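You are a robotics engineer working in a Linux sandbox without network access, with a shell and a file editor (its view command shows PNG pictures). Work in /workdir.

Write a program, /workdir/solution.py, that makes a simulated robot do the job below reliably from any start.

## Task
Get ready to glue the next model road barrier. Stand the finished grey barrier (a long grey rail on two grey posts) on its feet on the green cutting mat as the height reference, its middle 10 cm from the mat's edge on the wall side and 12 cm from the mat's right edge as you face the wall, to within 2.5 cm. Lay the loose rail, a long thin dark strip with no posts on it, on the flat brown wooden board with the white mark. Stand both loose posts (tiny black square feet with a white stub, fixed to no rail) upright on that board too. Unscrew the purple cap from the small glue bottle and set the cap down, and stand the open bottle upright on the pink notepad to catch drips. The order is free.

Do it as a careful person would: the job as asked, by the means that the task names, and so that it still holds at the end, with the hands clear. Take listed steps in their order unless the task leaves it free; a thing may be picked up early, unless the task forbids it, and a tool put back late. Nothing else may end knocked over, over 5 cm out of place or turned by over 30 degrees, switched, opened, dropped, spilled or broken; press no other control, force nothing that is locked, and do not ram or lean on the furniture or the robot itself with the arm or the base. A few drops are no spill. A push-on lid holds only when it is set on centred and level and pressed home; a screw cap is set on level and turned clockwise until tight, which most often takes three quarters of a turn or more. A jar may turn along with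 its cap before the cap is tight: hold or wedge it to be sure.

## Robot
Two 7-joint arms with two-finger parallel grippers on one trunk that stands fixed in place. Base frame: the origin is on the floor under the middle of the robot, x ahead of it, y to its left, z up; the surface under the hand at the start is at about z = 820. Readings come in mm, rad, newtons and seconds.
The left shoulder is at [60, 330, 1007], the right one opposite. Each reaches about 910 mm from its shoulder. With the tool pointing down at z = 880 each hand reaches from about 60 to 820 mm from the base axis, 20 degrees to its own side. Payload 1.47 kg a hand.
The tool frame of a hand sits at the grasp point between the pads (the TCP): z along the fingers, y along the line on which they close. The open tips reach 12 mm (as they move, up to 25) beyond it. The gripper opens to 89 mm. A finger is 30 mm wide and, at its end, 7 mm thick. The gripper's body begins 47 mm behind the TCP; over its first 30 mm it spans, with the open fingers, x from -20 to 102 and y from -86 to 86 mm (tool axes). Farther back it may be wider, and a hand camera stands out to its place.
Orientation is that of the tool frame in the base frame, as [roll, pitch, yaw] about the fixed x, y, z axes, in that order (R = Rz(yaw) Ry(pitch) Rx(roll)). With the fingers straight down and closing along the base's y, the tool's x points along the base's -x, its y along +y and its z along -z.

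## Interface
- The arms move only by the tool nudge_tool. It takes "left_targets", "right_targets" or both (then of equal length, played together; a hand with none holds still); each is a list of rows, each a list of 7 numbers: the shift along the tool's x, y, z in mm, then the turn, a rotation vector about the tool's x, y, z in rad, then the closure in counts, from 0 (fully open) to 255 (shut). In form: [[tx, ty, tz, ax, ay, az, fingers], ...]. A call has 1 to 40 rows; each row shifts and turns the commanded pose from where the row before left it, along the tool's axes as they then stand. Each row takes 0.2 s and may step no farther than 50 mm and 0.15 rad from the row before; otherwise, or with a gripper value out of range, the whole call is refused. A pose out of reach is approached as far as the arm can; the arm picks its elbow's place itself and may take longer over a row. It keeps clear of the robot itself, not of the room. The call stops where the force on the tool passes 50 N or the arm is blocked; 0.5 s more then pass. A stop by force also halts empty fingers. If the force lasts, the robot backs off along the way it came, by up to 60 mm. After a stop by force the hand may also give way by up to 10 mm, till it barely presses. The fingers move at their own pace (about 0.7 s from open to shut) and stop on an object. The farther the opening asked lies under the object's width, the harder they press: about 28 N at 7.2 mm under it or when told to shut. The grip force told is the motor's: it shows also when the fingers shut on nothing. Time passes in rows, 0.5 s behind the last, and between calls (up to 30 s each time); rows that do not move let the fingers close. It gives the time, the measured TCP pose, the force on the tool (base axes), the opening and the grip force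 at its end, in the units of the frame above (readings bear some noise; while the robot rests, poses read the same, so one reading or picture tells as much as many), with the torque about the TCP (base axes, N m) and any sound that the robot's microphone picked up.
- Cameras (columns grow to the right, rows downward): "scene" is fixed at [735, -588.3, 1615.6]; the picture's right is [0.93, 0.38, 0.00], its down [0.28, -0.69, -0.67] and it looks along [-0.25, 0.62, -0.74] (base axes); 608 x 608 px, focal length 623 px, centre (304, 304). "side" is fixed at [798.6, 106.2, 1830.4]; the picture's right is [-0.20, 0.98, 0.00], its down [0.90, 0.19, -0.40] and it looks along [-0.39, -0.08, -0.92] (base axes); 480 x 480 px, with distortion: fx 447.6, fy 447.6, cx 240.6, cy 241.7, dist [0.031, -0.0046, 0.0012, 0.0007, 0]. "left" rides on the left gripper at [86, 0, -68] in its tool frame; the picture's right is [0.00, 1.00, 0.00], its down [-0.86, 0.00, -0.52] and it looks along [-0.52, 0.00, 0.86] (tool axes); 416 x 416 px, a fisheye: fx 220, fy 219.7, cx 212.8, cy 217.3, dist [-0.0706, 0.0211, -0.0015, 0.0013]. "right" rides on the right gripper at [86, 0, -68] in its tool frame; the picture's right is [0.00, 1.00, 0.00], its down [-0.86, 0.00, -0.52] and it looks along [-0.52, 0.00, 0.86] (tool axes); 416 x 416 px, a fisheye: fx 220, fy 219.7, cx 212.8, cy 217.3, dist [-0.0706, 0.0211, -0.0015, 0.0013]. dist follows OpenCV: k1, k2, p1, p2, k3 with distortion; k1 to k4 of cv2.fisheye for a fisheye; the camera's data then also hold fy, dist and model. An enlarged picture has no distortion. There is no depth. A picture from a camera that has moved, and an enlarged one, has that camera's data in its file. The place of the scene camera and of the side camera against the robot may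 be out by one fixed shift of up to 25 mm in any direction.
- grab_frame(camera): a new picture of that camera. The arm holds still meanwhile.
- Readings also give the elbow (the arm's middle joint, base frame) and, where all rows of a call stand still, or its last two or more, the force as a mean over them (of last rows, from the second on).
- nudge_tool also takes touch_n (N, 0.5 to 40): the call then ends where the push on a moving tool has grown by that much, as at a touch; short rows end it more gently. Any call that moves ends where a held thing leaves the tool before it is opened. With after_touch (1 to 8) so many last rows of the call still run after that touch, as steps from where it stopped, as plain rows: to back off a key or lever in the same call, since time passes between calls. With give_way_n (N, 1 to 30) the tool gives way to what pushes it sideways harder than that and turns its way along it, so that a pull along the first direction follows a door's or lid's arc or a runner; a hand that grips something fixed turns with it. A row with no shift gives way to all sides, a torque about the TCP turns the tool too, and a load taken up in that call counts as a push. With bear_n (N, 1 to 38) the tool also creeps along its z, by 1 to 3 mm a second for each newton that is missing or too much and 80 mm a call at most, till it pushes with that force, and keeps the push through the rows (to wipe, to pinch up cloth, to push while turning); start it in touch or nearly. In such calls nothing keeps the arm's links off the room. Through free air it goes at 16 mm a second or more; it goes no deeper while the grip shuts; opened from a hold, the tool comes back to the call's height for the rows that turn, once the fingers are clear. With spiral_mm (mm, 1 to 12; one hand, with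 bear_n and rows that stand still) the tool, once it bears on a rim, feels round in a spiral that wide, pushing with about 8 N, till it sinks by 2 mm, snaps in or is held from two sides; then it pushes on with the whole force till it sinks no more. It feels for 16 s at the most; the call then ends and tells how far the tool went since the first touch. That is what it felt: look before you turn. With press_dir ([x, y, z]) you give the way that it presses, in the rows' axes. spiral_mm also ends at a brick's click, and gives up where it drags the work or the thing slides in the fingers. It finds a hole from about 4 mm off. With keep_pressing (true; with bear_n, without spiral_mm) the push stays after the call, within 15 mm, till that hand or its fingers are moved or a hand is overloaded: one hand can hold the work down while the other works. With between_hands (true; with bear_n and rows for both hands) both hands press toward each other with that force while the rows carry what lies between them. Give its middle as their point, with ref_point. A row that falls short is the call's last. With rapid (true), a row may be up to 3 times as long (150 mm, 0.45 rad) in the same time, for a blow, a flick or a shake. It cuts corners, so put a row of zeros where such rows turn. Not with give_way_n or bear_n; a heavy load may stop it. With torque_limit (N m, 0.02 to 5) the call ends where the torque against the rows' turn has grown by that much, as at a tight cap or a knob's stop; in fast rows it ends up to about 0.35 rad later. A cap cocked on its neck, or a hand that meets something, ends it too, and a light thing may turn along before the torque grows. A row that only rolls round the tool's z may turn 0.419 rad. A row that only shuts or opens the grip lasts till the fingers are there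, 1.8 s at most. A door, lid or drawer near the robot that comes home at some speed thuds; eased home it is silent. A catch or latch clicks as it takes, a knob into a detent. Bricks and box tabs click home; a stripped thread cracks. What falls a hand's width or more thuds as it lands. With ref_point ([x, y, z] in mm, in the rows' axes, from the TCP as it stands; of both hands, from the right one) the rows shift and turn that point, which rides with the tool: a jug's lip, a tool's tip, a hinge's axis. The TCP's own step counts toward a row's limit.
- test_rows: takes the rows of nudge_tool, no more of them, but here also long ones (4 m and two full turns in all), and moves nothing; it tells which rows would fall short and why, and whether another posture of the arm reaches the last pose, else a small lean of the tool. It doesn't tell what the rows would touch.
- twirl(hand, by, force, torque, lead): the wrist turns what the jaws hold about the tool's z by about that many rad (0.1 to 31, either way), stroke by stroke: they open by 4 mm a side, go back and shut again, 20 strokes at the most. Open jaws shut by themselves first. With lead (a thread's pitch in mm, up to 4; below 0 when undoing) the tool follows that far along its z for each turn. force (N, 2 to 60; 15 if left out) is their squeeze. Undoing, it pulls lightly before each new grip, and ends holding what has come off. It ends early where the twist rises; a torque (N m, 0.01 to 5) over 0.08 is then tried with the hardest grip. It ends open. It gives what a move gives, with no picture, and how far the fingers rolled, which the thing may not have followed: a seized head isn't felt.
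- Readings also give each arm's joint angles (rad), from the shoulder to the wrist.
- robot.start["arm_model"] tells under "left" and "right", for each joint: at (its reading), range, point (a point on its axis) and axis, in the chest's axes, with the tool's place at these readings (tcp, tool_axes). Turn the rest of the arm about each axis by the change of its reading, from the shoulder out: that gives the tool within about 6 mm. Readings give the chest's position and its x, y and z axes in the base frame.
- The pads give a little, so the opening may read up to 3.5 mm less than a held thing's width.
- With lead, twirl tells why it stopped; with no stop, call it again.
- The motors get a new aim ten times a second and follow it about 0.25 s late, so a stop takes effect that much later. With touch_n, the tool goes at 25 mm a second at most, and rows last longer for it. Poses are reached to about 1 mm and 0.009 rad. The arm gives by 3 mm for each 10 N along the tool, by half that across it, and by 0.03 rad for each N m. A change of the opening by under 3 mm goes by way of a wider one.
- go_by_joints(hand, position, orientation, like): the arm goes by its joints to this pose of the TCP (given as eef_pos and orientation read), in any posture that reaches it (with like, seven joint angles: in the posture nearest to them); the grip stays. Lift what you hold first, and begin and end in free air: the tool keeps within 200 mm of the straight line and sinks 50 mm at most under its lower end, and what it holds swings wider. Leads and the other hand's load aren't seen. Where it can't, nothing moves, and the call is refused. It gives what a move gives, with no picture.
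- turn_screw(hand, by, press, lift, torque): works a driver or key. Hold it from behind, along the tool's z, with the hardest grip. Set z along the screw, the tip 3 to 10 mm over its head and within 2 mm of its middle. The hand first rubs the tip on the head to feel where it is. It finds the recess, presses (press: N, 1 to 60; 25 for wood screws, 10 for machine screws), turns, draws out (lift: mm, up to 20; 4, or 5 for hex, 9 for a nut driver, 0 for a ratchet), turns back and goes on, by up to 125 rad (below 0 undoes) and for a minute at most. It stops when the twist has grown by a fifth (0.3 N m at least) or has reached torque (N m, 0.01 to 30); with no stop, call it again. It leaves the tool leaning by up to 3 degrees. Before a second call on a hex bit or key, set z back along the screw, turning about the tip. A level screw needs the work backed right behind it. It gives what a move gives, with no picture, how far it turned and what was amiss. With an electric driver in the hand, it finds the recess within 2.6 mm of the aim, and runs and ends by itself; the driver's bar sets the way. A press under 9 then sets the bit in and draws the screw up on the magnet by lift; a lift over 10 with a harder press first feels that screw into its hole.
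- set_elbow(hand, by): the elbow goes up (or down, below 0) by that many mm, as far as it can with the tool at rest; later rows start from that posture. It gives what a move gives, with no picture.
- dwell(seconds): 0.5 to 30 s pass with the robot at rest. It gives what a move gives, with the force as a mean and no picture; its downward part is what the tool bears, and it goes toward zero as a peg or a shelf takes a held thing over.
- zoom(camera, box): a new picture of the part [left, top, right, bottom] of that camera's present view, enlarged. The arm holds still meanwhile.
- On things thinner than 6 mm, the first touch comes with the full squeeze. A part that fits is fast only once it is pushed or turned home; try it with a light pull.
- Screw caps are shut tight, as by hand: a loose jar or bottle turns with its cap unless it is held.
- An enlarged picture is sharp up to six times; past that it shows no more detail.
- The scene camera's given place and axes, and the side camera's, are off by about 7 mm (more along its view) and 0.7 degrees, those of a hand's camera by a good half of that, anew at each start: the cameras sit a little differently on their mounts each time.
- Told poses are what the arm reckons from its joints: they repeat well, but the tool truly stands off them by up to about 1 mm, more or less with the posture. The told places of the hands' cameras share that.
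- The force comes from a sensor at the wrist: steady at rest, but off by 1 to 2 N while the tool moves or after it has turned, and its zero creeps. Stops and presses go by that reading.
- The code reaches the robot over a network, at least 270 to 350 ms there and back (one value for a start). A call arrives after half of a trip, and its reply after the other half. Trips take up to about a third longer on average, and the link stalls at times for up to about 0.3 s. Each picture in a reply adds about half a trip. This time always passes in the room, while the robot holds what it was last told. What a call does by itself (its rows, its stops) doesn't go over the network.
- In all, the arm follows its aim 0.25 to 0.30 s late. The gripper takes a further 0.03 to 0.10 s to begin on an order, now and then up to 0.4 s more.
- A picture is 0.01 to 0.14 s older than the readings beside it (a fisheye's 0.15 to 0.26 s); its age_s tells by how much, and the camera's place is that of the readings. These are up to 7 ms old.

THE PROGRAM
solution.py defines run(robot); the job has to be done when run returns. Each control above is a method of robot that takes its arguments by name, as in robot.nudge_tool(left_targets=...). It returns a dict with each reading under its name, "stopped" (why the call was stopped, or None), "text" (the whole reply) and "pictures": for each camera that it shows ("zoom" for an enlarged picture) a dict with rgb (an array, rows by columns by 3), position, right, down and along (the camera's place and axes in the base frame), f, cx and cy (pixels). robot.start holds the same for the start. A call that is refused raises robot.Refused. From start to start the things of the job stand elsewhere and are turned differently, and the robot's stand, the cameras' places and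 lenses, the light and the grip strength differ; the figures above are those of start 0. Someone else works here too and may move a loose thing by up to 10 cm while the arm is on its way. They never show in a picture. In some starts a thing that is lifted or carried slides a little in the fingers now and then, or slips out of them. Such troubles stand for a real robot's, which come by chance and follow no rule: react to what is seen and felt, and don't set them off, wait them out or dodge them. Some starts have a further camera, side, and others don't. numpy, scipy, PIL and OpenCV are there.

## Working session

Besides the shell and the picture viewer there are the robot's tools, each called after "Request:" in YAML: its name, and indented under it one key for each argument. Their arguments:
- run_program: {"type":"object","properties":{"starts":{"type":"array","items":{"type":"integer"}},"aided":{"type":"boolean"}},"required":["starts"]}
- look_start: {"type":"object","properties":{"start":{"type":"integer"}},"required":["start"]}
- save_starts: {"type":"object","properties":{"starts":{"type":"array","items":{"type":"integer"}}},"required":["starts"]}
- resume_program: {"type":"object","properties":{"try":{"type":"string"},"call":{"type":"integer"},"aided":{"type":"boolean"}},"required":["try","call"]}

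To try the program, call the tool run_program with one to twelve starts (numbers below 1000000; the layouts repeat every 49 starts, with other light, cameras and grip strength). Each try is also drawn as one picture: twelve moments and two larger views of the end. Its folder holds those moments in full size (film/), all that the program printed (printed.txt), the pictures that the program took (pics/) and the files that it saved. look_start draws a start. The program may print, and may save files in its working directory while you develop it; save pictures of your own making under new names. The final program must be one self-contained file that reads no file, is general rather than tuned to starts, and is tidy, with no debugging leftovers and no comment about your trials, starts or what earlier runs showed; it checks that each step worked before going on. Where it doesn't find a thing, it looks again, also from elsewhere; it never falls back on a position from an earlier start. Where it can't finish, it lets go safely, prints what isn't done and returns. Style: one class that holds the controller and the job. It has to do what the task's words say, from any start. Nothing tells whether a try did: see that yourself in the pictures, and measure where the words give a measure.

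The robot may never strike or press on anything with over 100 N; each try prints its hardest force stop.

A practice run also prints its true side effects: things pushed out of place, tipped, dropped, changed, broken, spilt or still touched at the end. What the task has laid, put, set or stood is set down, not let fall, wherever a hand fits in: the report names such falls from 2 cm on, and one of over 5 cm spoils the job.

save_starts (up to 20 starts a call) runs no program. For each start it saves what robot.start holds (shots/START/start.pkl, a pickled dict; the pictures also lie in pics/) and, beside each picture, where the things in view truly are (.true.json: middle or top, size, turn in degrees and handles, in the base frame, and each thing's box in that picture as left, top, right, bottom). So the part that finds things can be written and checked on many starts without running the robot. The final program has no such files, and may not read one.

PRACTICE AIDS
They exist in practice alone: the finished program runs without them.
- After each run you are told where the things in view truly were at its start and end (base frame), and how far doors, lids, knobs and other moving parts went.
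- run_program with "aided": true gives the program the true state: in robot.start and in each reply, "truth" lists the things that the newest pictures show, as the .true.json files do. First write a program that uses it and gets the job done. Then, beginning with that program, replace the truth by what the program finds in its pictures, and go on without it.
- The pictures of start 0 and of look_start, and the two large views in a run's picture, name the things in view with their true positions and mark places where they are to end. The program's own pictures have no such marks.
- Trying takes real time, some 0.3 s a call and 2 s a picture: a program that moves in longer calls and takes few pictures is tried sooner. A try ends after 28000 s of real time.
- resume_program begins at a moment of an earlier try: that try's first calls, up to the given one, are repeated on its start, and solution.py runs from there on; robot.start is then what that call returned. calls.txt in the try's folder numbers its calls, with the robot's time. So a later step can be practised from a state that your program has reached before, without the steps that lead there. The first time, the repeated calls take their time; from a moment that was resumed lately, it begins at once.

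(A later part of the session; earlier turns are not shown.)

```bash
cd /workdir && sed -n 420,860p main.py
```

```text
        usable = np.ones(picture["rgb"].shape[:2], np.uint8)
        for part in shot.own:
            outline = self.lens_pixels(picture, (part - eye) @ axes).astype(np.int32)
            cv2.fillConvexPoly(usable, cv2.convexHull(outline), 0)
        usable = 1 - grown(1 - usable, 8)
        rows, columns = np.mgrid[-VIEW_C:VIEW_C, -VIEW_C:VIEW_C].astype(np.float32)
        rays = np.stack([columns, rows, np.full_like(rows, -VIEW_F)], -1) @ axes.astype(np.float32)
        source = np.vstack([self.lens_pixels(picture, strip) for strip in np.array_split(rays, 10)])
        within_lens = rays[..., 2] > 0.47 * np.linalg.norm(rays, axis=2)
        seen = grown(1 - (cv2.remap(usable, source, None, cv2.INTER_NEAREST) & within_lens), 3) == 0
        rgb = cv2.remap(np.ascontiguousarray(picture["rgb"]), source, None, cv2.INTER_CUBIC).astype(np.float32)

        # The bench's wood sets the white balance and the brightness.
        r, g, b = np.moveaxis(rgb, 2, 0)
        wood = seen & (g < 0.9 * r) & (g > 0.68 * r) & (b < 0.78 * g) & (b > 0.55 * g) & (r > 70)
        if wood.sum() > 500:
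            rgb *= [1, 0.8, 0.55] / np.percentile(rgb[wood], 80, axis=0)
        else:
            rgb /= 190
        r, g, b = np.moveaxis(rgb, 2, 0)
        value = rgb.max(2)
        chroma = value - rgb.min(2)
        level = value + 0.05
        lit = [ramp((np.minimum(r, b) - g) / level, 0.02, 0.16), ramp(g, 0.8, 0.65), ramp(b / (r + 0.02), 0.3, 0.45)]
        shaded = [ramp((r - g) / level, 0.32, 0.4), ramp(b / (g + 0.02), 0.6, 0.75), ramp(b / level, 0.22, 0.3),
                  ramp(r, 0.14, 0.2), ramp(g, 0.33, 0.25)]
        purple = grown(np.maximum(np.min(lit, 0), np.min(shaded, 0)), 1)
        white = np.min([ramp(chroma / level, 0.36, 0.22), ramp(value, 0.45, 0.65),
                        ramp((r - g) / level, 0.24, 0.16)], 0)
        broad = np.ones((int(36 * VIEW_F / (eye[2] - TABLE)) | 1,) * 2, np.uint8)      # as the floor, unlike a part
        dull = ramp(chroma, 0.42, 0.08)
        backdrop = cv2.morphologyEx(dull, cv2.MORPH_OPEN, broad)
        neutral = dull - backdrop
        wooden = (seen & (g < 0.92 * r) & (b < 0.85 * g) & (r > 0.25)).astype(np.float32)
        around = cv2.blur(r * wooden, (41, 41)) / (cv2.blur(wooden, (41, 41)) + 1e-3)
        grey = np.minimum(neutral, ramp(value, 1.0, 0.6))
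        channels = {
            "green": ramp((g - r) / level, -0.15, 0.3),
            "brown": np.where(wooden > 0, ramp(r / (around + 1e-3), 1.15, 0.85), 0.4),
            "pink": np.minimum(ramp((b - g) / level, -0.2, 0.05), ramp((r - np.maximum(g, b)) / level, 0.05, 0.12)),
            "neutral": neutral,
            "grey": grey,
            "grey or blue": np.maximum(grey, ramp((b - np.maximum(r, g)) / level, 0.05, 0.25)),
            "purple": purple,
            "glue": np.minimum(purple + white, 1),
            "white": white,
        }
        channels = {colour: (255 * image).astype(np.uint8) for colour, image in channels.items()}
        floor = (backdrop > 0.55) & (r > 0.8 * g) & (b > 0.55 * r - 0.05)
        return SimpleNamespace(shot=shot, eye=eye, seen=seen, floor=floor, rgb=rgb, channels=channels)

    @staticmethod
    def pixels(view, points):
        offset = points - view.eye
        return VIEW_C + VIEW_F * offset[..., :2] / np.maximum(-offset[..., 2:], 20)

    def sample(self, view, image, points):
        """The image's values at those of the points that the view shows, and which those are."""
        column, row = np.rint(self.pixels(view, points)).astype(int).clip(0, 2 * VIEW_C - 1).T
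        shown = view.seen[row, column] & (np.minimum(row, column) > 0) & (np.maximum(row, column) < 2 * VIEW_C - 1)
        return image[row[shown], column[shown]], shown

    # ------------------------------------------------------------------ finding things

    def silhouette(self, view, kind, at, scale=1.0):
        """A thing's outline in a view, the band in which it is compared, and their top left pixel."""
        outlines = [scale * self.pixels(view, placed(part, at)) for part in MODELS[kind].parts]
        rim = int(np.clip((18 if kind == "mat" else 6) * scale * VIEW_F / max(view.eye[2] - at[2], 20), 3, 18))
        corner = np.floor(np.vstack(outlines).min(0)).astype(int) - rim - 1
        size = np.ceil(np.vstack(outlines).max(0)).astype(int) + rim + 2 - corner
        image = np.zeros(size[::-1], np.uint8)
        for outline in outlines:
            cv2.fillConvexPoly(image, cv2.convexHull(((outline - corner) * 16).astype(np.int32)), 255, cv2.LINE_AA, 4)
        band = cv2.morphologyEx(image, cv2.MORPH_GRADIENT, np.ones((2 * rim + 1,) * 2, np.uint8)) > 127
        return image, band, corner

    def agreement(self, view, kind, at):
        """Correlation of a thing's outline with a view, and the share of the outline in sight."""
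        image, band, corner = self.silhouette(view, kind, at)
        low, high = corner.clip(0, 2 * VIEW_C), (corner + image.shape[::-1]).clip(0, 2 * VIEW_C)
        if (high <= low).any():
            return 0.0, 0.0
        window = np.s_[low[1]:high[1], low[0]:high[0]]
        inner = np.s_[low[1] - corner[1]:high[1] - corner[1], low[0] - corner[0]:high[0] - corner[0]]
        shown = band[inner] & view.seen[window]
        if MODELS[kind].colour == "grey":
            shown &= ~view.floor[window]
        if shown.sum() < 30:
            return 0.0, 0.0
        drawn, found = image[inner][shown] / 255, view.channels[MODELS[kind].colour][window][shown] / 255
        covariance = np.mean((drawn - drawn.mean()) * found)
        return covariance / np.sqrt((drawn.var() + 1e-3) * (found.var() + 4e-3)), shown.sum() / band.sum()

    def fit(self, views, kind, at, stride=3.0, scope=25.0):
        """Refine a thing's place, by `scope` at most each way, till its outline agrees best with the views."""
        shape = MODELS[kind]
        at = np.array(at, float)
        moves = [[1, 0, 0, 0], [0, 1, 0, 0]]
        if shape.symmetry:
            moves.append([0, 0, 0, np.degrees(1 / shape.radius)])
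        if kind.endswith("rail") and len(views) > 1:
            moves.append([0, 0, 1, 0])
        moves = np.array(moves, float)

        def misfit(amounts):
            if np.abs(amounts).max() > scope:
                return 1.0
            scores, shares = np.array([self.agreement(view, kind, at + amounts @ moves) for view in views]).T
            return -(scores @ shares) / (shares.sum() + 1e-6)

        simplex = stride * np.vstack([np.zeros(len(moves)), np.eye(len(moves))])
        best = optimize.minimize(misfit, simplex[0], method="Nelder-Mead",
                                 options={"initial_simplex": simplex, "xatol": 0.15, "fatol": 2e-3, "maxfev": 160})
        at += best.x @ moves
        share = max(self.agreement(view, kind, at)[1] for view in views)
        return SimpleNamespace(kind=kind, at=at, score=-best.fun, share=share)

    def guesses(self, view, kind, near=None, count=5):
        """Rough places of a kind of thing, from sliding and turning its outline over a view."""
        shape = MODELS[kind]
        foot = TABLE if near is None else near[2]
        depth = view.eye[2] - foot
        scale = min(1.0, depth / VIEW_F / max(shape.radius / 42, 1.5))
        colour = {"glue": "purple", "neutral": "grey"}.get(shape.colour, shape.colour)
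        image = np.where(view.seen, view.channels[colour] / 255, 0.3).astype(np.float32)
        image = cv2.resize(image, None, fx=scale, fy=scale, interpolation=cv2.INTER_AREA)
        best, best_yaw = np.zeros_like(image), np.zeros_like(image)
        for yaw in range(0, max(shape.symmetry, 1), 3 if shape.radius > 80 else 15):
            drawn, band, corner = self.silhouette(view, kind, [*view.eye[:2], foot, yaw], scale)
            kernel = (band * (drawn - drawn[band].mean())).astype(np.float32)
            anchor = tuple(int(round(scale * VIEW_C - c)) for c in corner)
            response = cv2.filter2D(image, -1, 2 * kernel / np.abs(kernel).sum(), anchor=anchor)
            best_yaw[response > best] = yaw
            best = np.maximum(best, response)
        peaks = np.argwhere((best == ndimage.maximum_filter(best, 11)) & (best > 0.15))
        levels = [part[:, 2].mean() for part in shape.parts[::2]] if colour == "purple" else [0.0]
        props = np.array([0.0, 15.0, 30.0] if kind.endswith("rail") else [0.0])
        places = []
        for row, column in sorted(peaks, key=lambda peak: -best[tuple(peak)]):
            slope = ((np.array([column, row]) + 0.5) / scale - 0.5 - VIEW_C) / VIEW_F
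            spot = view.eye[:2] + slope * depth
            ground = TABLE if kind in SURFACES else self.ground(spot)
            for level, z in product(levels, ground + props):
                at = np.r_[view.eye[:2] + slope * (view.eye[2] - z - level), z, best_yaw[row, column]]
                in_reach = min(apart(at, shoulder) for shoulder in SHOULDER.values()) < 900
                if in_reach and (near is None or apart(at, near) < 140):
                    places.append(at)
        return places[:count * len(levels) * len(props)]

    def genuine(self, view, thing):
        """Tell a thing from others of like outline by its colours and by what adjoins it."""
        def values(image, xs, ys, z, turn=0):
            return self.sample(view, image, placed(box(xs, ys, [z]), thing.at + [0, 0, 0, turn]))[0]

        def colours(*parts):
            points = np.vstack([filled(MODELS[thing.kind].parts[part], 2) for part in parts])
            return self.sample(view, view.rgb, placed(points, thing.at))[0]

        def sole(x, y):
            plate = values(view.rgb[..., 1], x + np.r_[-5:6], y + np.r_[-5:6], 19)
            return len(plate) > 100 and plate.std() < 0.1 * (plate.mean() + 0.05)

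        if thing.kind == "board":
            face = values(view.rgb, np.r_[-115:116:10], np.r_[-40:41:10], 9)
            mark = values(view.channels["white"], np.r_[-10:11:2], np.r_[-10:11:2], 9)
            wooden = (face[:, 2] < 0.68 * face[:, 0]).sum() > 0.6 * len(face)
            return wooden and (len(mark) < 90 or mark.mean() > 64)
        if thing.kind.endswith("bottle"):
            x, _, z = MODELS[thing.kind].parts[2].mean(0)
            neck = values(view.channels["purple"], x + np.r_[-3:4], np.r_[-3:4], z)
            return ((neck > 127).sum() > 0.5 * len(neck)) != ("open" in thing.kind)
        if thing.kind == "fallen cap":
            top = values(view.rgb, [MODELS[thing.kind].parts[0][:, 0].max()], np.r_[-3:4], 13)
            return (top[:, :2].max(1) < 0.15).sum() < 4
        if thing.kind.endswith("barrier"):
            # The other barriers are blue or rusty, or have white posts that outshine their rail.
            rail, posts = colours(0), colours(3, 4)
            red, _, blue = rail.sum(0) / max(len(rail), 1)
            if not 0.4 * red < blue < 1.25 * red or posts.min(1).max(initial=0) > 2.3 * red:
                return False
        if thing.kind == "barrier":
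            return not (sole(-70, 0) or sole(70, 0))
        if thing.kind == "upturned barrier":
            return sole(0, -70) or sole(0, 70)
        if thing.kind.endswith("rail"):
            cuts = [values(view.rgb[..., 0], x + np.r_[-7:8], np.r_[-12:13], 2) for x in range(-90, 91, 15)]
            cuts = [cut.reshape(15, 25).mean(0) for cut in cuts if len(cut) == 15 * 25]
            widths = sorted(darkening(cut).sum() for cut in cuts if min(cut[0], cut[-1]) > 0.5)
            even = len(widths) > 3 and widths[1] > 0.62 * np.median(widths)
            _, green, blue = values(view.rgb, np.r_[-100:101:2], np.r_[-4:5:2], 2).T
            painted = (blue > 1.2 * green + 0.02).sum() > 0.1 * len(blue)
            return even and painted == (thing.kind == "upturned rail")
        if thing.kind == "post":
            around = values(view.rgb, np.r_[-30:31:4], np.r_[-30:31:4], 0)
            shade = view.rgb[..., around.sum(0).argmax()]
            for turn in (0, 90):
                cuts = [values(shade, [x], np.r_[-20:21], 13, turn) for x in (-28, -24, -20, 20, 24, 28)]
                if sum(len(cut) > 0 and darkening(cut).max() < 0.2 for cut in cuts) < 2:
                    return False
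            foot = values(view.rgb[..., 0], np.r_[-9:10], np.r_[-9:10], 3)
            stub = values(view.rgb, np.r_[-5:6], np.r_[-5:6], 19)
            return (foot < 0.5).sum() > 0.2 * len(foot) and stub.min(1).max(initial=0) > 0.55
        return True

    def credible(self, view, thing, least_share):
        return thing.score > MODELS[thing.kind].least_score and thing.share > least_share and self.genuine(view, thing)

    def detect(self, view, kind, least_share, near=None):
        """The things of a kind that a view shows, best first."""
        starts = self.guesses(view, kind, near, 2 if kind in SURFACES else 8 if kind == "post" else 4)
        found = [self.fit([view], kind, at) for at in starts + ([] if near is None else [near])]
        return distinct(thing for thing in found if self.credible(view, thing, least_share))

    # ------------------------------------------------------------------ the bench as known

    @staticmethod
    def covers(surface, point, margin=0.0):
        """Whether the point lies over a flat thing, at least `margin` from its edges."""
        local = placed([[*(point[:2] - surface.at[:2]), 0]], [0, 0, 0, -surface.at[3]])[0]
        return (np.abs(local[:2]) < MODELS[surface.kind].parts[0].max(0)[:2] - margin).all()

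    def ground(self, point):
        return TABLE + max((MODELS[name].height for name in SURFACES
                            if name in self.things and self.covers(self.things[name], point)), default=0)

    def vacant(self, name, at):
        """Whether a thing can be at this place, with nothing else known to stand there."""
        others = [thing for other, thing in self.things.items() if other != name and other not in SURFACES]
        around = np.linalg.norm(GRID - at[:2], axis=2) < 6
        return name in SURFACES or (np.maximum(self.clutter, self.relief(others))[around] > at[2] + 6).mean() < 0.3

    def gather(self, views, kind):
        """The things of a kind that the views agree on, best first."""
        sightings = [thing for view in views for thing in self.detect(view, kind, 0.5 if kind == "mat" else 0.7)]
        tried, found = [], []
        for sighting in sorted(sightings, key=lambda thing: -thing.score * thing.share):
            if all(np.linalg.norm(sighting.at[:3] - at[:3]) > 8 for at in tried):
                tried.append(sighting.at)
                witnesses = sorted((view for view in views if self.agreement(view, kind, sighting.at)[1] > 0.45),
                                   key=lambda view: np.linalg.norm(view.eye - sighting.at[:3]))[:3]
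                thing = self.fit(witnesses, kind, sighting.at)
                fits = [self.fit([view], kind, thing.at, 1.5) for view in witnesses]
                votes = [seen.score - 0.3 * (not self.genuine(view, seen)) - 0.02 * max(apart(seen.at, thing.at) - 5, 0)
                         for view, seen in zip(witnesses, fits)]
                thing.score = (sum(votes) + 0.3) / (len(votes) + 0.5)
                if thing.score > MODELS[kind].least_score - 0.05:
                    found.append(thing)
        return distinct(found)

    def mat_edges(self, view, mat):
        """Points on the mat's edges in a view: the ray to each, the edge's turn and its distance from the middle."""
        length, depth, _ = MODELS["mat"].parts[0].max(0)
        greenness = view.rgb[..., 1] - view.rgb[..., 0]
        edges = []
        for turn in range(0, 360, 90):
            distance, span = (depth, length) if turn % 180 else (length, depth)
            for along in np.arange(25 - span, span - 20, 12):
                line = placed(box(distance + np.r_[-25:25:0.5], [along], [2]), mat.at + [0, 0, 0, turn])
                values, shown = self.sample(view, greenness, line)
                if shown.all() and values[:10].mean() > 0.1 and values[-10:].mean() < -0.05:
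                    point = line[ndimage.gaussian_filter1d(values, 4, order=1).argmin()]
                    edges.append([*(point - view.eye), turn, distance])
        return np.reshape(edges, (-1, 5))

    def calibrate(self, views):
        """Solve for how each hand's camera sits on its mount, so that all views of the mat's edges agree."""
        mats = distinct(mat for view in views for mat in self.detect(view, "mat", 0.6))
        if not mats:
            return
        mat = mats[0]
        edges = [self.mat_edges(view, mat) for view in views]
        doubt = np.tile([4.0, 4.0, 4.0, 0.007, 0.007, 0.007], 2)

        def errors(unknown):
            return dict(zip(SHOULDER, (unknown[:12] * doubt).reshape(2, 6)))

        def residuals(unknown):
            middle, yaw, fringe = mat.at[:2] + unknown[12:14], mat.at[3] + unknown[14], unknown[15]
            misses = [unknown[:12], 0.01 * unknown[12:]]
            for view, seen in zip(views, edges):
                eye, axes = self.camera(view.shot, errors(unknown)[view.shot.hand])
                rays = seen[:, :3] @ self.camera(view.shot, self.lens_error[view.shot.hand])[1] @ axes.T
                points = eye[:2] + rays[:, :2] * (TABLE + 2 - eye[2]) / rays[:, 2:] - middle
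                miss = (points * heading(yaw + seen[:, 3]).T).sum(1) - seen[:, 4]
                misses.append(miss * 300 / np.linalg.norm(rays, axis=1) - fringe)
            return np.concatenate(misses)

        self.lens_error = errors(optimize.least_squares(residuals, np.zeros(16), loss="soft_l1", f_scale=0.7).x)

    def chart(self, views):
        """Bound the height of all other things: a point is free if some view sees bare surface through it."""
        bare = []
        for view in views:
            r, g, b = np.moveaxis(cv2.GaussianBlur(view.rgb, (0, 0), 1.0), 2, 0)
            rough = cv2.blur(np.abs(view.rgb[..., 0] - cv2.blur(view.rgb[..., 0], (5, 5))), (5, 5)) > 0.035
            rough = grown(1 - grown(1 - rough.astype(np.uint8), 7), 9) > 0
            wood = (r > 0.55) & (np.abs(g - 0.79 * r) < 0.07 * r) & (np.abs(b - 0.53 * r) < 0.11 * r) & ~rough
            mat = (cv2.blur(view.channels["green"], (5, 5)) > 153) & (g > 0.4) & (g < 0.95) & (b < 1.12 * g)
            mat |= (grown(mat.astype(np.uint8), 4) & grown(wood.astype(np.uint8), 4)) > 0
            bare.append(grown(cv2.medianBlur(1 - (wood | mat).astype(np.uint8), 3), 2) == 0)
        heights = np.full(GRID.shape[:2], TABLE, np.float32)
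        solid = np.ones(heights.shape, bool)
        levels = (0, 8, 14, 20, 27, 35, 45, 60, 80, 105, 135, 170)
        for level, above in zip(levels, levels[1:]):
            points = np.c_[GRID[solid], np.full(solid.sum(), TABLE + level)]
            free = np.zeros(len(points), bool)
            for view, image in zip(views, bare):
                through, shown = self.sample(view, image, points)
                free[shown] |= through
            solid[solid] = ~free
            if level == 0:
                labels, _ = ndimage.label(ndimage.binary_opening(~solid, iterations=2))
                bench = np.argwhere(labels == 1 + np.bincount(labels.ravel(), minlength=2)[1:].argmax())
                self.on_table = cv2.fillConvexPoly(np.zeros(solid.shape, np.uint8),
                                                   cv2.convexHull(bench[:, ::-1].astype(np.int32)), 1) > 0
                solid &= ndimage.binary_erosion(self.on_table, iterations=2)
            heights[solid] = TABLE + above
        for thing in self.things.values():
            if thing.kind != "mat":
                heights[grown(self.relief([thing]), 3 + MODELS[thing.kind].height // 50) > TABLE] = TABLE
        rail = self.things.get("rail")
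        if rail and rail.at[2] > self.ground(rail.at) + 10:
            # Its ends hang free, and what holds its middle up may look just like the bench.
            heights[cells(placed(filled(slab(220, 70, 0, 1), 2), rail.at))] = TABLE
            heights[cells(placed(filled(slab(66, 120, 0, 1), 2), rail.at))] = rail.at[2] + 3
        self.clutter = heights

    @staticmethod
    def relief(things):
        heights = np.full(GRID.shape[:2], TABLE, np.float32)
        for thing in things:
            for part in MODELS[thing.kind].parts:
                outline = (placed(part, thing.at)[:, 1::-1] - GRID[0, 0, ::-1]) / CELL
                mask = cv2.fillConvexPoly(np.zeros(heights.shape, np.uint8),
                                          cv2.convexHull((outline * 16).astype(np.int32)), 1, cv2.LINE_8, 4) > 0
                heights[mask] = np.maximum(heights[mask], thing.at[2] + part[:, 2].max())
        return heights

    def height_map(self, margin, without=()):
        """Heights of all that is on the bench, and of a hand that holds it there, widened by a margin."""
        things = [thing for name, thing in self.things.items() if name not in without]
        heights = np.maximum(self.clutter, self.relief(things))
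        for hand, load in self.held.items():
            if load.name not in without:
                body = np.vstack([filled(part, 3) for part in hand_boxes(self.width(hand))])
                body = self.pose[hand][:3] + body @ self.axes[hand].T
                np.maximum.at(heights, cells(body), body[:, 2])
        return grown(heights, margin / CELL)

    # ------------------------------------------------------------------ looking

    def nearer_hand(self, at):
        return min(SHOULDER, key=lambda hand: apart(at, SHOULDER[hand]) + 0.3 * apart(at, self.pose[hand]))

    def hover(self, hand, spot, height, turn=0):
        """Bring a hand's camera over a spot, or as near as the arm goes with ease."""
        outward = bearing(spot - SHOULDER[hand][:2])
        eye = SHOULDER[hand][:2] + min(apart(spot, SHOULDER[hand]), 760) * heading(outward)
        self.fly(hand, [*(eye - 60 * heading(outward + turn)), height, outward + turn, 15])

    def look_round(self, stations):
        shots = []
        for hand, poses in stations.items():
            self.park(OTHER[hand])
            self.rise(hand)
            self.opening[hand] = WIDE
            for pose in poses:
                self.move(hand, pose)
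                shots.append(self.snapshot(hand))
        return shots

    def guises(self, name):
        """The kinds as which a thing may show: once known, it may have been opened or have toppled."""
        noun = name.split()[-1]
        return [kind for kind in MODELS if kind.endswith(noun)] if name in self.things else [noun]

    def identify(self, views, name):
        """Pick a thing out from the views of the bench. False if they don't show it."""
        found = distinct(thing for kind in self.guises(name) for thing in self.gather(views, kind)
                         if self.vacant(name, thing.at))
        if found:
            self.things[name] = found[0]
        return bool(found)

    def survey(self):
        """Look the whole bench over, find the things and chart what else stands about."""
        shots = [self.snapshot(hand, self.robot.start["pictures"][hand]) for hand in SHOULDER]
        for stations in SURVEYS:
            shots += self.look_round(stations)
            self.calibrate([self.view(shot) for shot in shots])
            views = [self.view(shot) for shot in shots]
            sought = [name for name in (*SURFACES, *DESTINATIONS) if name not in (*self.things, "cap")]
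            if all([self.identify(views, name) for name in sought]):
                break
        self.chart(views)

    def follow(self, view, name, least_share):
        """A known thing as a view shows it, where it was or else nearby; None if it is not to be seen."""
        thing = self.things[name]
        least_score = MODELS[thing.kind].least_score
        scope = 5.5 if self.held else 25      # what shows past a load may leave an outline free to slide
        there = distinct(self.fit([view], thing.kind, thing.at, stride, scope) for stride in (3, -3))[0]
        if thing.kind == "fallen cap" and not self.genuine(view, there):
            # What was taken for its top is its dark mouth.
            middle = placed(MODELS[thing.kind].parts[0], there.at).mean(0)
            there.at += [*(2 * (middle - there.at[:3])[:2]), 0, 180]
        unmoved = apart(there.at, thing.at) < 8 and there.share > least_share
        trust = unmoved * (there.score - 0.15 * (not self.genuine(view, there)))
        if trust > least_score + 0.15:
            return there
        kinds = self.guises(name) if view.eye[2] > TABLE + 200 else [thing.kind]      # a close view confuses them
        nearby = distinct(seen for kind in kinds for seen in self.detect(view, kind, max(least_share, 0.4), thing.at))
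        for seen in nearby:
            if seen.score > trust + 0.05 and (apart(seen.at, thing.at) < 8 or self.vacant(name, seen.at)):
                return seen
        return there if unmoved and there.score > 0.75 * least_score else None

    def glance(self, hand, wanted, least_share=0.6):
        """Take a picture and follow the wanted thing, and any other that was moved. True if it was seen."""
        view = self.view(self.snapshot(hand))
        loads = [load.name for load in self.held.values()]
        self.sighted.discard(wanted)
        for name, thing in self.things.items():
            steep = apart(view.eye, thing.at) < 0.7 * (view.eye[2] - TABLE)
            if name == wanted or name not in loads and steep and self.agreement(view, thing.kind, thing.at)[1] > 0.95:
                now = self.follow(view, name, least_share if name == wanted else 0.9)
                if now:
                    self.sighted.add(name)
                    if apart(now.at, thing.at) > 10 or now.kind != thing.kind or name == wanted and not loads:
                        thing.at, thing.kind = now.at, now.kind
        return wanted in self.sighted

    def flanking_views(self, at, offset):
        """Views of a place from either side."""
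        hand = self.nearer_hand(at)
        for spot in (at[:2] - offset, at[:2] + offset):
            self.hover(hand, spot, 960)
            yield self.view(self.snapshot(hand))

    def gauge_barrier(self):
        """Tell on which side the toppled barrier lies, and how high; from straight above it all looks alike."""
```

```bash
cd /workdir && sed -n 860,1320p main.py
```

```text
        """Tell on which side the toppled barrier lies, and how high; from straight above it all looks alike."""
        barrier = self.things["barrier"]
        x, y, _, yaw = barrier.at
        views = list(self.flanking_views(barrier.at, 70 * heading(yaw)))
        seen = distinct(self.fit(views, kind, [x, y, TABLE + z, yaw + turn])
                        for kind, turn, z in product(ON_ITS_SIDE, (0, 180), range(0, 16, 3)))[0]
        barrier.kind, barrier.at = seen.kind, seen.at

    def gauge_rail(self):
        """Measure how high the rail's middle lies: where the lines of sight from either side of it cross."""
        rail, places, slants = self.things["rail"], [], []
        across = heading(rail.at[3] + 90)
        for view in self.flanking_views(rail.at, 50 * across):
            seen = distinct(self.fit([view], "rail", rail.at + [*(by * across), 0, 0]) for by in (-6, 0, 6))[0]
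            if seen.score < 0.8 * MODELS["rail"].least_score:
                raise RuntimeError("the rail is not where it was")
            places.append(seen.at)
            slants.append(np.r_[seen.at[:3] - view.eye, 0] / (seen.at[2] - view.eye[2]))
        higher = (places[1] - places[0])[:2] @ across / ((slants[0] - slants[1])[:2] @ across)
        rail.at = np.mean(places, 0) + np.clip(higher, -40, 40) * np.mean(slants, 0)
        if rail.at[2] < self.ground(rail.at) + 6:
            rail.at[2] = self.ground(rail.at)

    def find(self, name):
        """Look at a thing from above; if it isn't there, from other sides, and then all over the bench."""
        if name in self.sighted:
            return
        for turn, height in ((0, 960), (70, 1020)) if name in self.things else ():
            hand = self.nearer_hand(self.things[name].at)
            self.hover(hand, self.things[name].at[:2], height, turn if hand == "right" else -turn)
            if self.glance(hand, name):
                return
        for stations in SURVEYS:
            if self.identify([self.view(shot) for shot in self.look_round(stations)], name):
                return
        raise RuntimeError(f"the {name} is nowhere to be seen")

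    # ------------------------------------------------------------------ planning

    def free_spots(self, name, near):
        """Level places for a thing, on the bench or the mat and clear of all else, each with its cost."""
        thing, heights = self.things[name], self.height_map(0, [name])
        level = self.on_table & (heights < TABLE + 4) & (grown(heights, 1) == heights)
        clearance = CELL * ndimage.distance_transform_edt(level)
        outline = np.vstack([filled(part, 20) for part in MODELS[thing.kind].parts])
        yaws = range(-90, 91, 30) if thing.kind in FALLEN else thing.at[3] + np.array([0, -30, 30])
        spots = np.reshape([[*point, heights[cells(point)], yaw]
                            for point in GRID[::4, ::4][clearance[::4, ::4] > 25] for yaw in yaws], (-1, 4))
        room = clearance[cells(placed(outline, spots))].min(1)
        costs = 0.2 * np.linalg.norm(spots[:, :2] - near, axis=1) - room.clip(0, 42) + 3 * (spots[:, 2] - TABLE)
        return [(spots[i], costs[i]) for i in np.argsort(costs) if room[i] > 12][:50 * len(yaws)]

    def barrier_spot(self):
        """10 cm from the mat's edge on the wall side and 12 cm from its right edge."""
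        mat = self.things["mat"].at
        half_length, half_depth, top = MODELS["mat"].parts[0].max(0)
        return placed([[half_depth - 100, 120 - half_length, top]], [*mat[:3], wrapped(mat[3] + 90, 180)])[0]

    def goals(self, name):
        """The places where a thing may end, each with its cost."""
        if name == "cap":
            return self.free_spots(name, self.things[name].at[:2])
        surface = self.things[DESTINATIONS[name]]
        if name == "barrier":
            return [(np.r_[self.barrier_spot(), surface.at[3] + yaw], 0) for yaw in range(0, 360, 10)]
        if name == "bottle":
            spots = [(0, 0, yaw, 0) for yaw in range(0, 360, 20)]
        elif name == "rail":
            spots = [(0, y, yaw, abs(abs(y) - 28) / 2) for y in (-28, -14, 14, 28) for yaw in (0, 180)]
        else:
            spots = [(x, y, yaw, abs(x) + 2 * abs(y) + 20 * (y > 0) - 120)
                     for x, y, yaw in product((-100, -80, 80, 100), (-30, -20, 20, 30), range(0, 360, 30))]
        top = MODELS[surface.kind].height
        return [(np.r_[placed([[x, y, top]], surface.at)[0], surface.at[3] + yaw], cost) for x, y, yaw, cost in spots]

    def in_place(self, name):
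        thing = self.things[name]
        if name == "cap":
            return self.ground(thing.at) < TABLE + 4
        if name == "barrier":
            return apart(thing.at, self.barrier_spot()) < 15
        foot, surface = MODELS[thing.kind].parts[0], self.things[DESTINATIONS[name]]
        if thing.kind == "post":
            others = self.relief(other for other in self.things.values() if other is not thing)
            if np.ptp(others[cells(placed(filled(foot, 2), thing.at))]) > 0:
                return False
        return thing.kind != "upturned rail" and all(self.covers(surface, point, 4) for point in placed(foot, thing.at))

    def effort(self, hand, pose, points, maps):
        """What a pose costs: without bound if out of reach or blocked, more if crowded, awkward or tried before."""
        if not all(self.reaches(hand, raised(pose, by)) for by in (0, 45)) or lift_needed(points, pose, maps[0]) > 1:
            return np.inf
        crowding = sum(cost for cost, heights in zip((60, 12, 12), maps[1:]) if lift_needed(points, pose, heights) > 1)
        twist = abs(pose[3] - bearing(pose[:3] - SHOULDER[hand]))
        repeats = sum(np.abs(pose - earlier).max() < 5 for earlier in self.tried)
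        strain = max(self.stretch(hand, pose) - (REACH - 12), 0)
        return crowding + 20 * repeats + 2 * strain + 0.05 * twist + 0.02 * apart(pose, SHOULDER[hand])

    def clearance_maps(self, *without):
        return [self.height_map(margin, without) for margin in (0, 4, 8, 16)]

    def best_release(self, hand, name, grasp, goals, maps):
        """The cost and pose of the best way to set a thing down with this grasp."""
        thing = self.things[name]
        points, facing = laden_points(thing.kind, grasp), hand_pose(hand, grasp, thing.at)[3]
        options = [(np.inf, None)]
        for goal, cost in goals:
            pose = hand_pose(hand, grasp, goal)
            cost += self.effort(hand, pose, points, maps) + 0.05 * abs(pose[3] - facing)
            if can_right(grasp):
                righted = raised(pose, 2) + RIGHTING
                cost += self.effort(hand, righted, hand_points(round(righted[4]), 45), maps)
            elif thing.kind in FALLEN:
                cost += 300
            options.append((cost, pose))
        return min(options, key=lambda option: option[0])

    def best_grasp(self, name, goals, maps):
        """The hand and grasp that best take a thing from where it is to one of the goals, if any do."""
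        thing, least, best = self.things[name], np.inf, None
        for (grasp, cost), hand in product(GRASPS[thing.kind].options, SHOULDER):
            points = hand_points(round(grasp[4]), GRASPS[thing.kind].opening)
            cost += self.effort(hand, hand_pose(hand, grasp, thing.at), points, maps)
            if cost + min((extra for _, extra in goals), default=np.inf) < least:
                cost += self.best_release(hand, name, grasp, goals, maps)[0]
                if cost < least:
                    least, best = cost, (hand, grasp)
        return best

    def choose_grasp(self, name, goals):
        """The best hand and grasp. Where there is none, note which other thing is to blame."""
        best = self.best_grasp(name, goals, self.clearance_maps(name))
        if not best:
            self.in_the_way = next((other for other in reversed(DESTINATIONS)
                                    if self.best_grasp(name, goals, self.clearance_maps(name, other))), None)
            raise RuntimeError(f"no hand can take the {name} to its place")
        return best

    def route(self, hand, end):
        """A low way for the hand's load to a little above a pose, in legs that end before each thing to be cleared."""
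        load, start = self.held[hand], self.pose[hand]
        points = laden_points(self.things[load.name].kind, load.grasp)[::2]
        near, wide = self.height_map(4, [load.name]), self.height_map(16, [load.name])
        sideways = heading(bearing(end - start) + 90)
        options = []
        for part, swerve, turned in product((0.2, 0.5, 0.8), range(-150, 151, 50), (0, 0.5, 1)):
            via = start + (end - start) * [part, part, part, turned, 0] + [*(swerve * sideways), 0, 0, 0]
            way = np.vstack([np.linspace(a, b, int(max(apart(a, b) / 16, abs(a[3] - b[3]) / 6)) + 2)
                             for a, b in ((start, via), (via, end))])
            # Close neighbours at either end are passed by the narrow margin.
            from_ends = np.minimum(*[np.abs(way - pose) @ [1, 1, 0, 1, 0] for pose in (start, end)])
            lifts = np.where(from_ends < 25, lift_needed(points, way, near).clip(0), lift_needed(points, way, wide))
            lowest = way[:, 2] + lifts
            way[:, 2] = ndimage.maximum_filter1d(lowest, 3)
            risen = np.maximum.accumulate(way[:, 2]) > TABLE + load.grasp[2] + 2
            way[:, 2] += np.where(risen, CARRY_GAP, SKIM_GAP) + load.sag
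            if all(self.reaches(hand, pose) for pose in way):
                over_bench = way[:, 2] - load.grasp[2] - TABLE
                legs = np.split(way, np.union1d([1], 1 + np.flatnonzero(np.diff(lowest) > 2)))
                options.append((over_bench.max() + 0.05 * over_bench.sum() + len(way), legs))
        if not options:
            raise RuntimeError(f"there is no way to carry the {load.name}")
        return min(options, key=lambda option: option[0])[1]

    # ------------------------------------------------------------------ handling

    def holds(self, hand, kind):
        narrowest, widest = GRASPS[kind].widths
        return narrowest < self.width(hand) < widest

    def empty(self, hand):
        return self.opening[hand] > 0 or self.width(hand) < 0.5

    def close_on(self, hand, pose, kind):
        """Bring the open fingers straight down round a thing and shut them on it."""
        self.sighted.clear()
        self.read_pose(hand)
        self.move(hand, [*pose[:2], self.pose[hand][2], *pose[3:]])
        self.grip(hand, GRASPS[kind].opening)
        thin = kind.endswith("rail")
        if self.move(hand, raised(pose, 10 if thin else 0), step=5, touch=6):
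            if self.pose[hand][2] > pose[2] + 7:
                raise RuntimeError(f"the fingers met something on their way to the {kind}")
            self.move(hand, raised(self.pose[hand], 1))
        # The thin rail is pinched off a surface only while the finger ends press on that.
        if thin and self.feel_down(hand, pose[2] - (4 if pose[2] < self.ground(pose) + 20 else 0)):
            self.move(hand, raised(self.pose[hand], -2))
        self.grip(hand, 0)
        if not self.holds(hand, kind):
            self.grip(hand, GRASPS[kind].opening)
            raise RuntimeError(f"the fingers missed the {kind}")

    def take_hold(self, hand, name, grasp):
        """Go over a thing, make sure of its place with a last look, and grip it."""
        thing = self.things[name]
        planned = hand_pose(hand, grasp, thing.at)
        self.tried.append(planned)
        lift = lift_needed(hand_points(round(grasp[4]), WIDE), planned, self.height_map(12))
        self.fly(hand, [*raised(planned, max(45, lift + 15))[:4], max(planned[4], 0)])
        if not self.glance(hand, name, 0.35):
            raise RuntimeError(f"the {name} is no longer under the hand")
        pose = hand_pose(hand, grasp, thing.at)
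        if apart(pose, planned) > 7 or abs(pose[3] - planned[3]) > 20:
            raise RuntimeError(f"the {name} is not where it was")
        self.close_on(hand, pose, thing.kind)
        grasp = raised(grasp, self.pose[hand][2] - pose[2])
        self.held[hand] = SimpleNamespace(name=name, grasp=grasp, lifted=False, sag=0)

    def carry(self, hand, end):
        """Take the hand's load to a little above a pose, and feel on the way whether it is still held as it was."""
        load, width = self.held[hand], self.width(hand)
        thing = self.things[load.name]
        if abs(self.pose[hand][4] - end[4]) > 5:
            self.move(hand, [*self.pose[hand][:4], end[4]])
        for leg in self.route(hand, end):
            step = 24 if load.lifted else 8
            load.lifted = True
            try:
                self.move(hand, *leg, step=step)
            finally:
                thing.at = load_place(load.grasp, self.pose[hand])
            if self.empty(hand):
                raise RuntimeError(f"the {load.name} slipped out of the fingers")
            if self.width(hand) < min(width - 2, GRASPS[thing.kind].widths[0]):
                load.sag = min(thing.at[2] - TABLE, MODELS[thing.kind].height - load.grasp[2] + TIP)
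                raise RuntimeError(f"the {load.name} has slid down in the fingers")

    def deliver(self, hand, goals):
        """Carry the hand's load to over the best of the goals."""
        load = self.held[hand]
        cost, pose = self.best_release(hand, load.name, load.grasp, goals, self.clearance_maps(load.name))
        if cost == np.inf:
            raise RuntimeError(f"there is no room for the {load.name}")
        self.carry(hand, pose)

    def set_down(self, hand):
        """Lower the hand's load till it rests, let go of it and draw the hand up."""
        self.sighted.clear()
        load = self.held.pop(hand)
        thing = self.things[load.name]
        if not self.empty(hand):
            rest = self.ground(thing.at) + load.grasp[2] + load.sag
            if self.pose[hand][2] > rest + CARRY_GAP + 10:
                self.move(hand, raised(self.pose[hand], rest + CARRY_GAP - self.pose[hand][2]), step=3, touch=4)
            self.feel_down(hand, TABLE + load.grasp[2] - 6)
            self.grip(hand, GRASPS[thing.kind].opening)
        thing.at[2] = self.ground(thing.at)
        self.move(hand, raised(self.pose[hand], max(MODELS[thing.kind].height - load.grasp[2], 0) + 35), step=12)

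    def let_go(self):
        """After a trouble: set down what is still held, on a free spot, and take both hands away."""
        self.sighted &= set(SURFACES)
        for hand in SHOULDER:
            self.read_pose(hand)
            load = self.held.get(hand)
            with suppress(*self.troubles):
                if load and load.lifted and not self.empty(hand):
                    self.deliver(hand, self.free_spots(load.name, self.things[load.name].at[:2]))
            with suppress(*self.troubles):
                if load:
                    self.set_down(hand)
                elif self.opening[hand] == 0:
                    self.grip(hand, self.width(hand) + 14)
            try:
                self.park(hand)
            except self.troubles:
                if self.pose[hand][2] > TRAVEL - 10:
                    self.unwind(hand)

    # ------------------------------------------------------------------ the job

    def set_aside(self, name, near=None):
        """Put a thing on a free spot. A fallen one is stood up there, or else laid so that it can be."""
        thing = self.things[name]
        if thing.kind in ON_ITS_SIDE:
            self.gauge_barrier()
        spots = self.free_spots(name, near or thing.at[:2])
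        hand, grasp = self.choose_grasp(name, spots)
        self.take_hold(hand, name, grasp)
        self.deliver(hand, spots)
        if can_right(grasp):
            self.move(hand, raised(self.pose[hand], 20), raised(self.pose[hand], 20) + RIGHTING)
            thing.kind = FALLEN[thing.kind]
        self.set_down(hand)

    def turn_rail_over(self, hand):
        """Raise the held rail on end and pass it to the other hand, which will bring it level on its other side."""
        other, load, rail = OTHER[hand], self.held[hand], self.things["rail"]
        along = load.grasp[0] * heading(load.grasp[3])[0]
        grasp = np.array([along + (-60 if along > 0 else 60), 0, 9, 0, load.grasp[4]])
        facing = bearing(SHOULDER[other] - SHOULDER[hand])
        forward = np.r_[heading(facing), 0, 0, 0]
        giving = np.array([*HANDOVER[:2], HANDOVER[2] + along, facing, load.grasp[4]]) + RIGHTING
        taking = np.array([*HANDOVER[:2], HANDOVER[2] + grasp[0], -facing, grasp[4]]) + RIGHTING
        taking += (load.grasp[2] + grasp[2] - MODELS["rail"].height) * forward
        load.lifted = True
        self.rise(hand)
        self.opening[other] = 40
        for arm, pose in ((hand, giving), (other, taking + 150 * forward)):
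            for stage in np.linspace(pose - RIGHTING, pose, 4):
                self.move(arm, stage)
                self.raise_elbow(arm)
        self.move(other, taking, step=5, touch=6)
        self.grip(other, 0)
        if not self.holds(other, "rail"):
            raise RuntimeError("the rail did not pass from hand to hand")
        self.grip(hand, 40)
        self.held[other] = self.held.pop(hand)
        load.grasp, rail.kind, rail.at = grasp, "rail", load_place(grasp, taking)
        self.move(hand, giving - 80 * forward)
        self.park(hand)

    def put_in_place(self, name):
        surface = self.things[DESTINATIONS[name]]
        if name == "rail":
            self.gauge_rail()
        hand, grasp = self.choose_grasp(name, self.goals(name))
        self.take_hold(hand, name, grasp)
        if self.things[name].kind == "upturned rail":
            self.turn_rail_over(hand)
            hand = OTHER[hand]
        for _ in range(3):
            aimed_at = surface.at
            self.deliver(hand, self.goals(name))
            if not self.glance(hand, surface.kind, 0.1):
                break
            if surface.at is aimed_at:
                self.set_down(hand)
                return
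        raise RuntimeError(f"the {surface.kind} is not where it was")

    def plan_unscrewing(self):
        """A side grasp on the bottle for the right hand, and the left hand's poses through one stroke."""
        bottle, maps = self.things["bottle"], self.clearance_maps("bottle")
        options = []
        for facing, tilt, lean in product(range(70, 131, 15), (68, 60), (28, 35, 42)):
            grasp = np.array([0, 0, 30, facing - bottle.at[3], tilt])
            cost = self.effort("right", hand_pose("right", grasp, bottle.at), hand_points(tilt, 45), maps)
            stroke = [raised([*bottle.at[:3], facing - turn, lean], CAP_PINCH) for turn in range(225, 129, -5)]
            stroke = [pose for pose in stroke if self.reaches("left", pose) and self.reaches("left", raised(pose, 50))]
            if cost < np.inf and len(stroke) > 9:
                cost += 0.3 * abs(facing - 100) + abs(tilt - 68) + abs(lean - 30) - 2 * len(stroke)
                options.append((cost, grasp, stroke))
        return min(options, key=lambda option: option[0])[1:] if options else None

    def unscrew(self, stroke):
        """Turn the cap, stroke by stroke, till a light pull lifts it."""
        self.close_on("left", stroke[0], "cap")
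        sweep = stroke[-1][3] - stroke[0][3]
        for turned in np.arange(sweep, 1200, sweep):
            self.move("left", *stroke[1:])
            if turned > 260:
                if not self.move("left", raised(stroke[-1], 7), step=1, touch=4):
                    return
                self.move("left", stroke[-1])
            self.grip("left", GRASPS["cap"].opening)
            self.move("left", stroke[0])
            self.grip("left", 0)
            if not self.holds("left", "cap"):
                break
        raise RuntimeError("the cap does not come off")

    def open_bottle(self):
        self.things.pop("cap", None)
        if not self.plan_unscrewing():
            self.set_aside("bottle", WORKPLACE)
            self.find_upright("bottle")
        plan = self.plan_unscrewing()
        if not plan:
            raise RuntimeError("the hands cannot both get at the bottle")
        hold, stroke = plan
        bottle = self.things["bottle"]
        self.take_hold("right", "bottle", hold)
        stroke = [np.r_[bottle.at[:2], pose[2:]] for pose in stroke]
        self.move("left", raised(stroke[0], 90) - [*(70 * heading(stroke[0][3])), 0, 0, 0], raised(stroke[0], 45))
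        self.unscrew(stroke)

        grasp = np.array([0, 0, CAP_PINCH - CAP_SEAT, 0, stroke[-1][4]])
        bottle.kind = "open bottle"
        self.things["cap"] = SimpleNamespace(kind="cap", at=load_place(grasp, self.pose["left"]))
        self.held["left"] = SimpleNamespace(name="cap", grasp=grasp, lifted=True, sag=0)
        away = heading(self.pose["right"][3])
        self.deliver("left", [(spot, cost) for spot, cost in self.free_spots("cap", bottle.at[:2] + 60 * away)
                              if (spot[:2] - bottle.at[:2]) @ away > 25])
        self.set_down("left")
        self.park("left")
        self.set_down("right")

    def find_upright(self, name):
        self.find(name)
        for _ in range(4):
            if self.things[name].kind in FALLEN:
                self.set_aside(name)
                self.find(name)
        if self.things[name].kind in FALLEN:
            raise RuntimeError(f"the {name} does not stand up")

    def settle(self, name):
        """See whether a thing is in its place, and bring it there if not. True if it was there already."""
        if self.in_the_way:
            obstacle, self.in_the_way = self.in_the_way, None
            self.find(obstacle)
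            self.set_aside(obstacle)
            self.find(obstacle)
        if name in ("cap", "bottle"):
            self.find_upright("bottle")
            if self.things["bottle"].kind == "bottle":
                self.open_bottle()
                self.find("cap")
                return False
        if DESTINATIONS[name]:
            self.find(DESTINATIONS[name])
        self.find_upright(name)
        if self.in_place(name):
            return True
        if DESTINATIONS[name]:
            self.put_in_place(name)
        else:
            self.set_aside(name)
        self.find_upright(name)
        if not self.in_place(name):
            raise RuntimeError(f"the {name} did not end in its place")
        return False

    def attempt(self, step, *arguments):
        """Run a step, and anew after a trouble. Gives its result, or None."""
        for _ in range(3):
            try:
                return step(*arguments)
            except self.troubles as trouble:
                print("Trouble:", trouble)
                self.let_go()
        return None

    def run(self):
        self.attempt(self.survey)
        for _ in range(4):
            undone = [name for name in DESTINATIONS if not self.attempt(self.settle, name)]
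            if not undone:
                break
        for hand in SHOULDER:
            self.attempt(self.park, hand)
        print("Not seen in its place: " + ", ".join(undone) if undone else "Everything is in its place.")


def run(robot):
    GluingSetup(robot).run()
```

```bash
cd /workdir && cat main.py dev.py > solution.py && cat dev.py | head -80 && ls runs | tail -12
```

```text
import pickle as _pk, time as _time, sys as _sys
class _Proxy:
    def __init__(s, r):
        s.r = r; s.start = r.start; s.Refused = r.Refused; s.log = [('start', {}, r.start)]; s.f = open('trace.txt', 'w', buffering=1); s.j = SimpleNamespace(clutter=0, on_table=0)
    def __getattr__(s, n):
        def call(**k):
            o = getattr(s.r, n)(**k); s.log.append((n, k, o))
            f = _sys._getframe(1); st = []; nm = ""; j = f.f_locals.get("self") or f.f_locals.get("j")
            while f and f.f_code.co_name not in ('run', 'attempt'): st.append(f.f_code.co_name); nm = f.f_locals.get('name', ''); f = f.f_back
            h = 'left' if 'left_targets' in k or 'left' in (k.get('camera'), k.get('hand')) else 'right'
            if n == 'nudge_tool':
                A = Rotation.from_euler('xyz', o[h + '_orientation']).as_matrix()
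                P = np.r_[o[h + '_eef_pos'] + PINCH * A[:, 2], wrapped(bearing(A[:, 1]) + 90), np.degrees(np.arctan2(A[2, 0], -A[2, 2]))]
                print(len(s.log) - 1, round(o['time_s']), nm, '<'.join(st[:2] if st[:1] == ["grip"] else st[1:3]), h[0], len(k[h + '_targets']), 'T' if 'touch_n' in k else '', np.round(P, 1).tolist(), 'F', o[h + '_ft_force'], 'w', o[h + '_grip_width'], o[h + '_grasp_force'], (o['stopped'] or '').replace('the force on the tool changed by as much as was asked; the commanded pose now lies on the row\'s line, as far along as the tool got', 'touch'),
                      [l for l in o['text'].split('\n') if not l.startswith(('left_', 'right_', 'time_s', 'chest', 'left joints', 'right joints', 'stopped', 'stops so'))] or '', file=s.f)
            else:
                print(len(s.log) - 1, nm, n, h, '<'.join(st[1:3]), file=s.f)
                o['belief'] = _pk.dumps((j.things, j.held, j.lens_error, None, j.pose)); o['where'] = (st, _sys._getframe(2).f_locals.get('wanted'))
                s.j = j
            return o
        return call
    def save(s):
        s.f.close(); _pk.dump(s.log, open('log.pkl', 'wb')); _pk.dump((s.j.clutter, s.j.on_table), open('chart.pkl', 'wb'))
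_run = run
def run(robot):
    global print
    p = _Proxy(robot); _print = print
    def print(*a, file=None):
        _print(*a, file=file)
        if file is None: _print('##', *a, file=p.f)
    try: _run(p)
    finally: p.save(); print = _print
031_start28
031_start29
031_start30
032_start28
033_start29
033_start30
033_start77
033_start78
033_start79
033_start80
033_start81
033_start82
```

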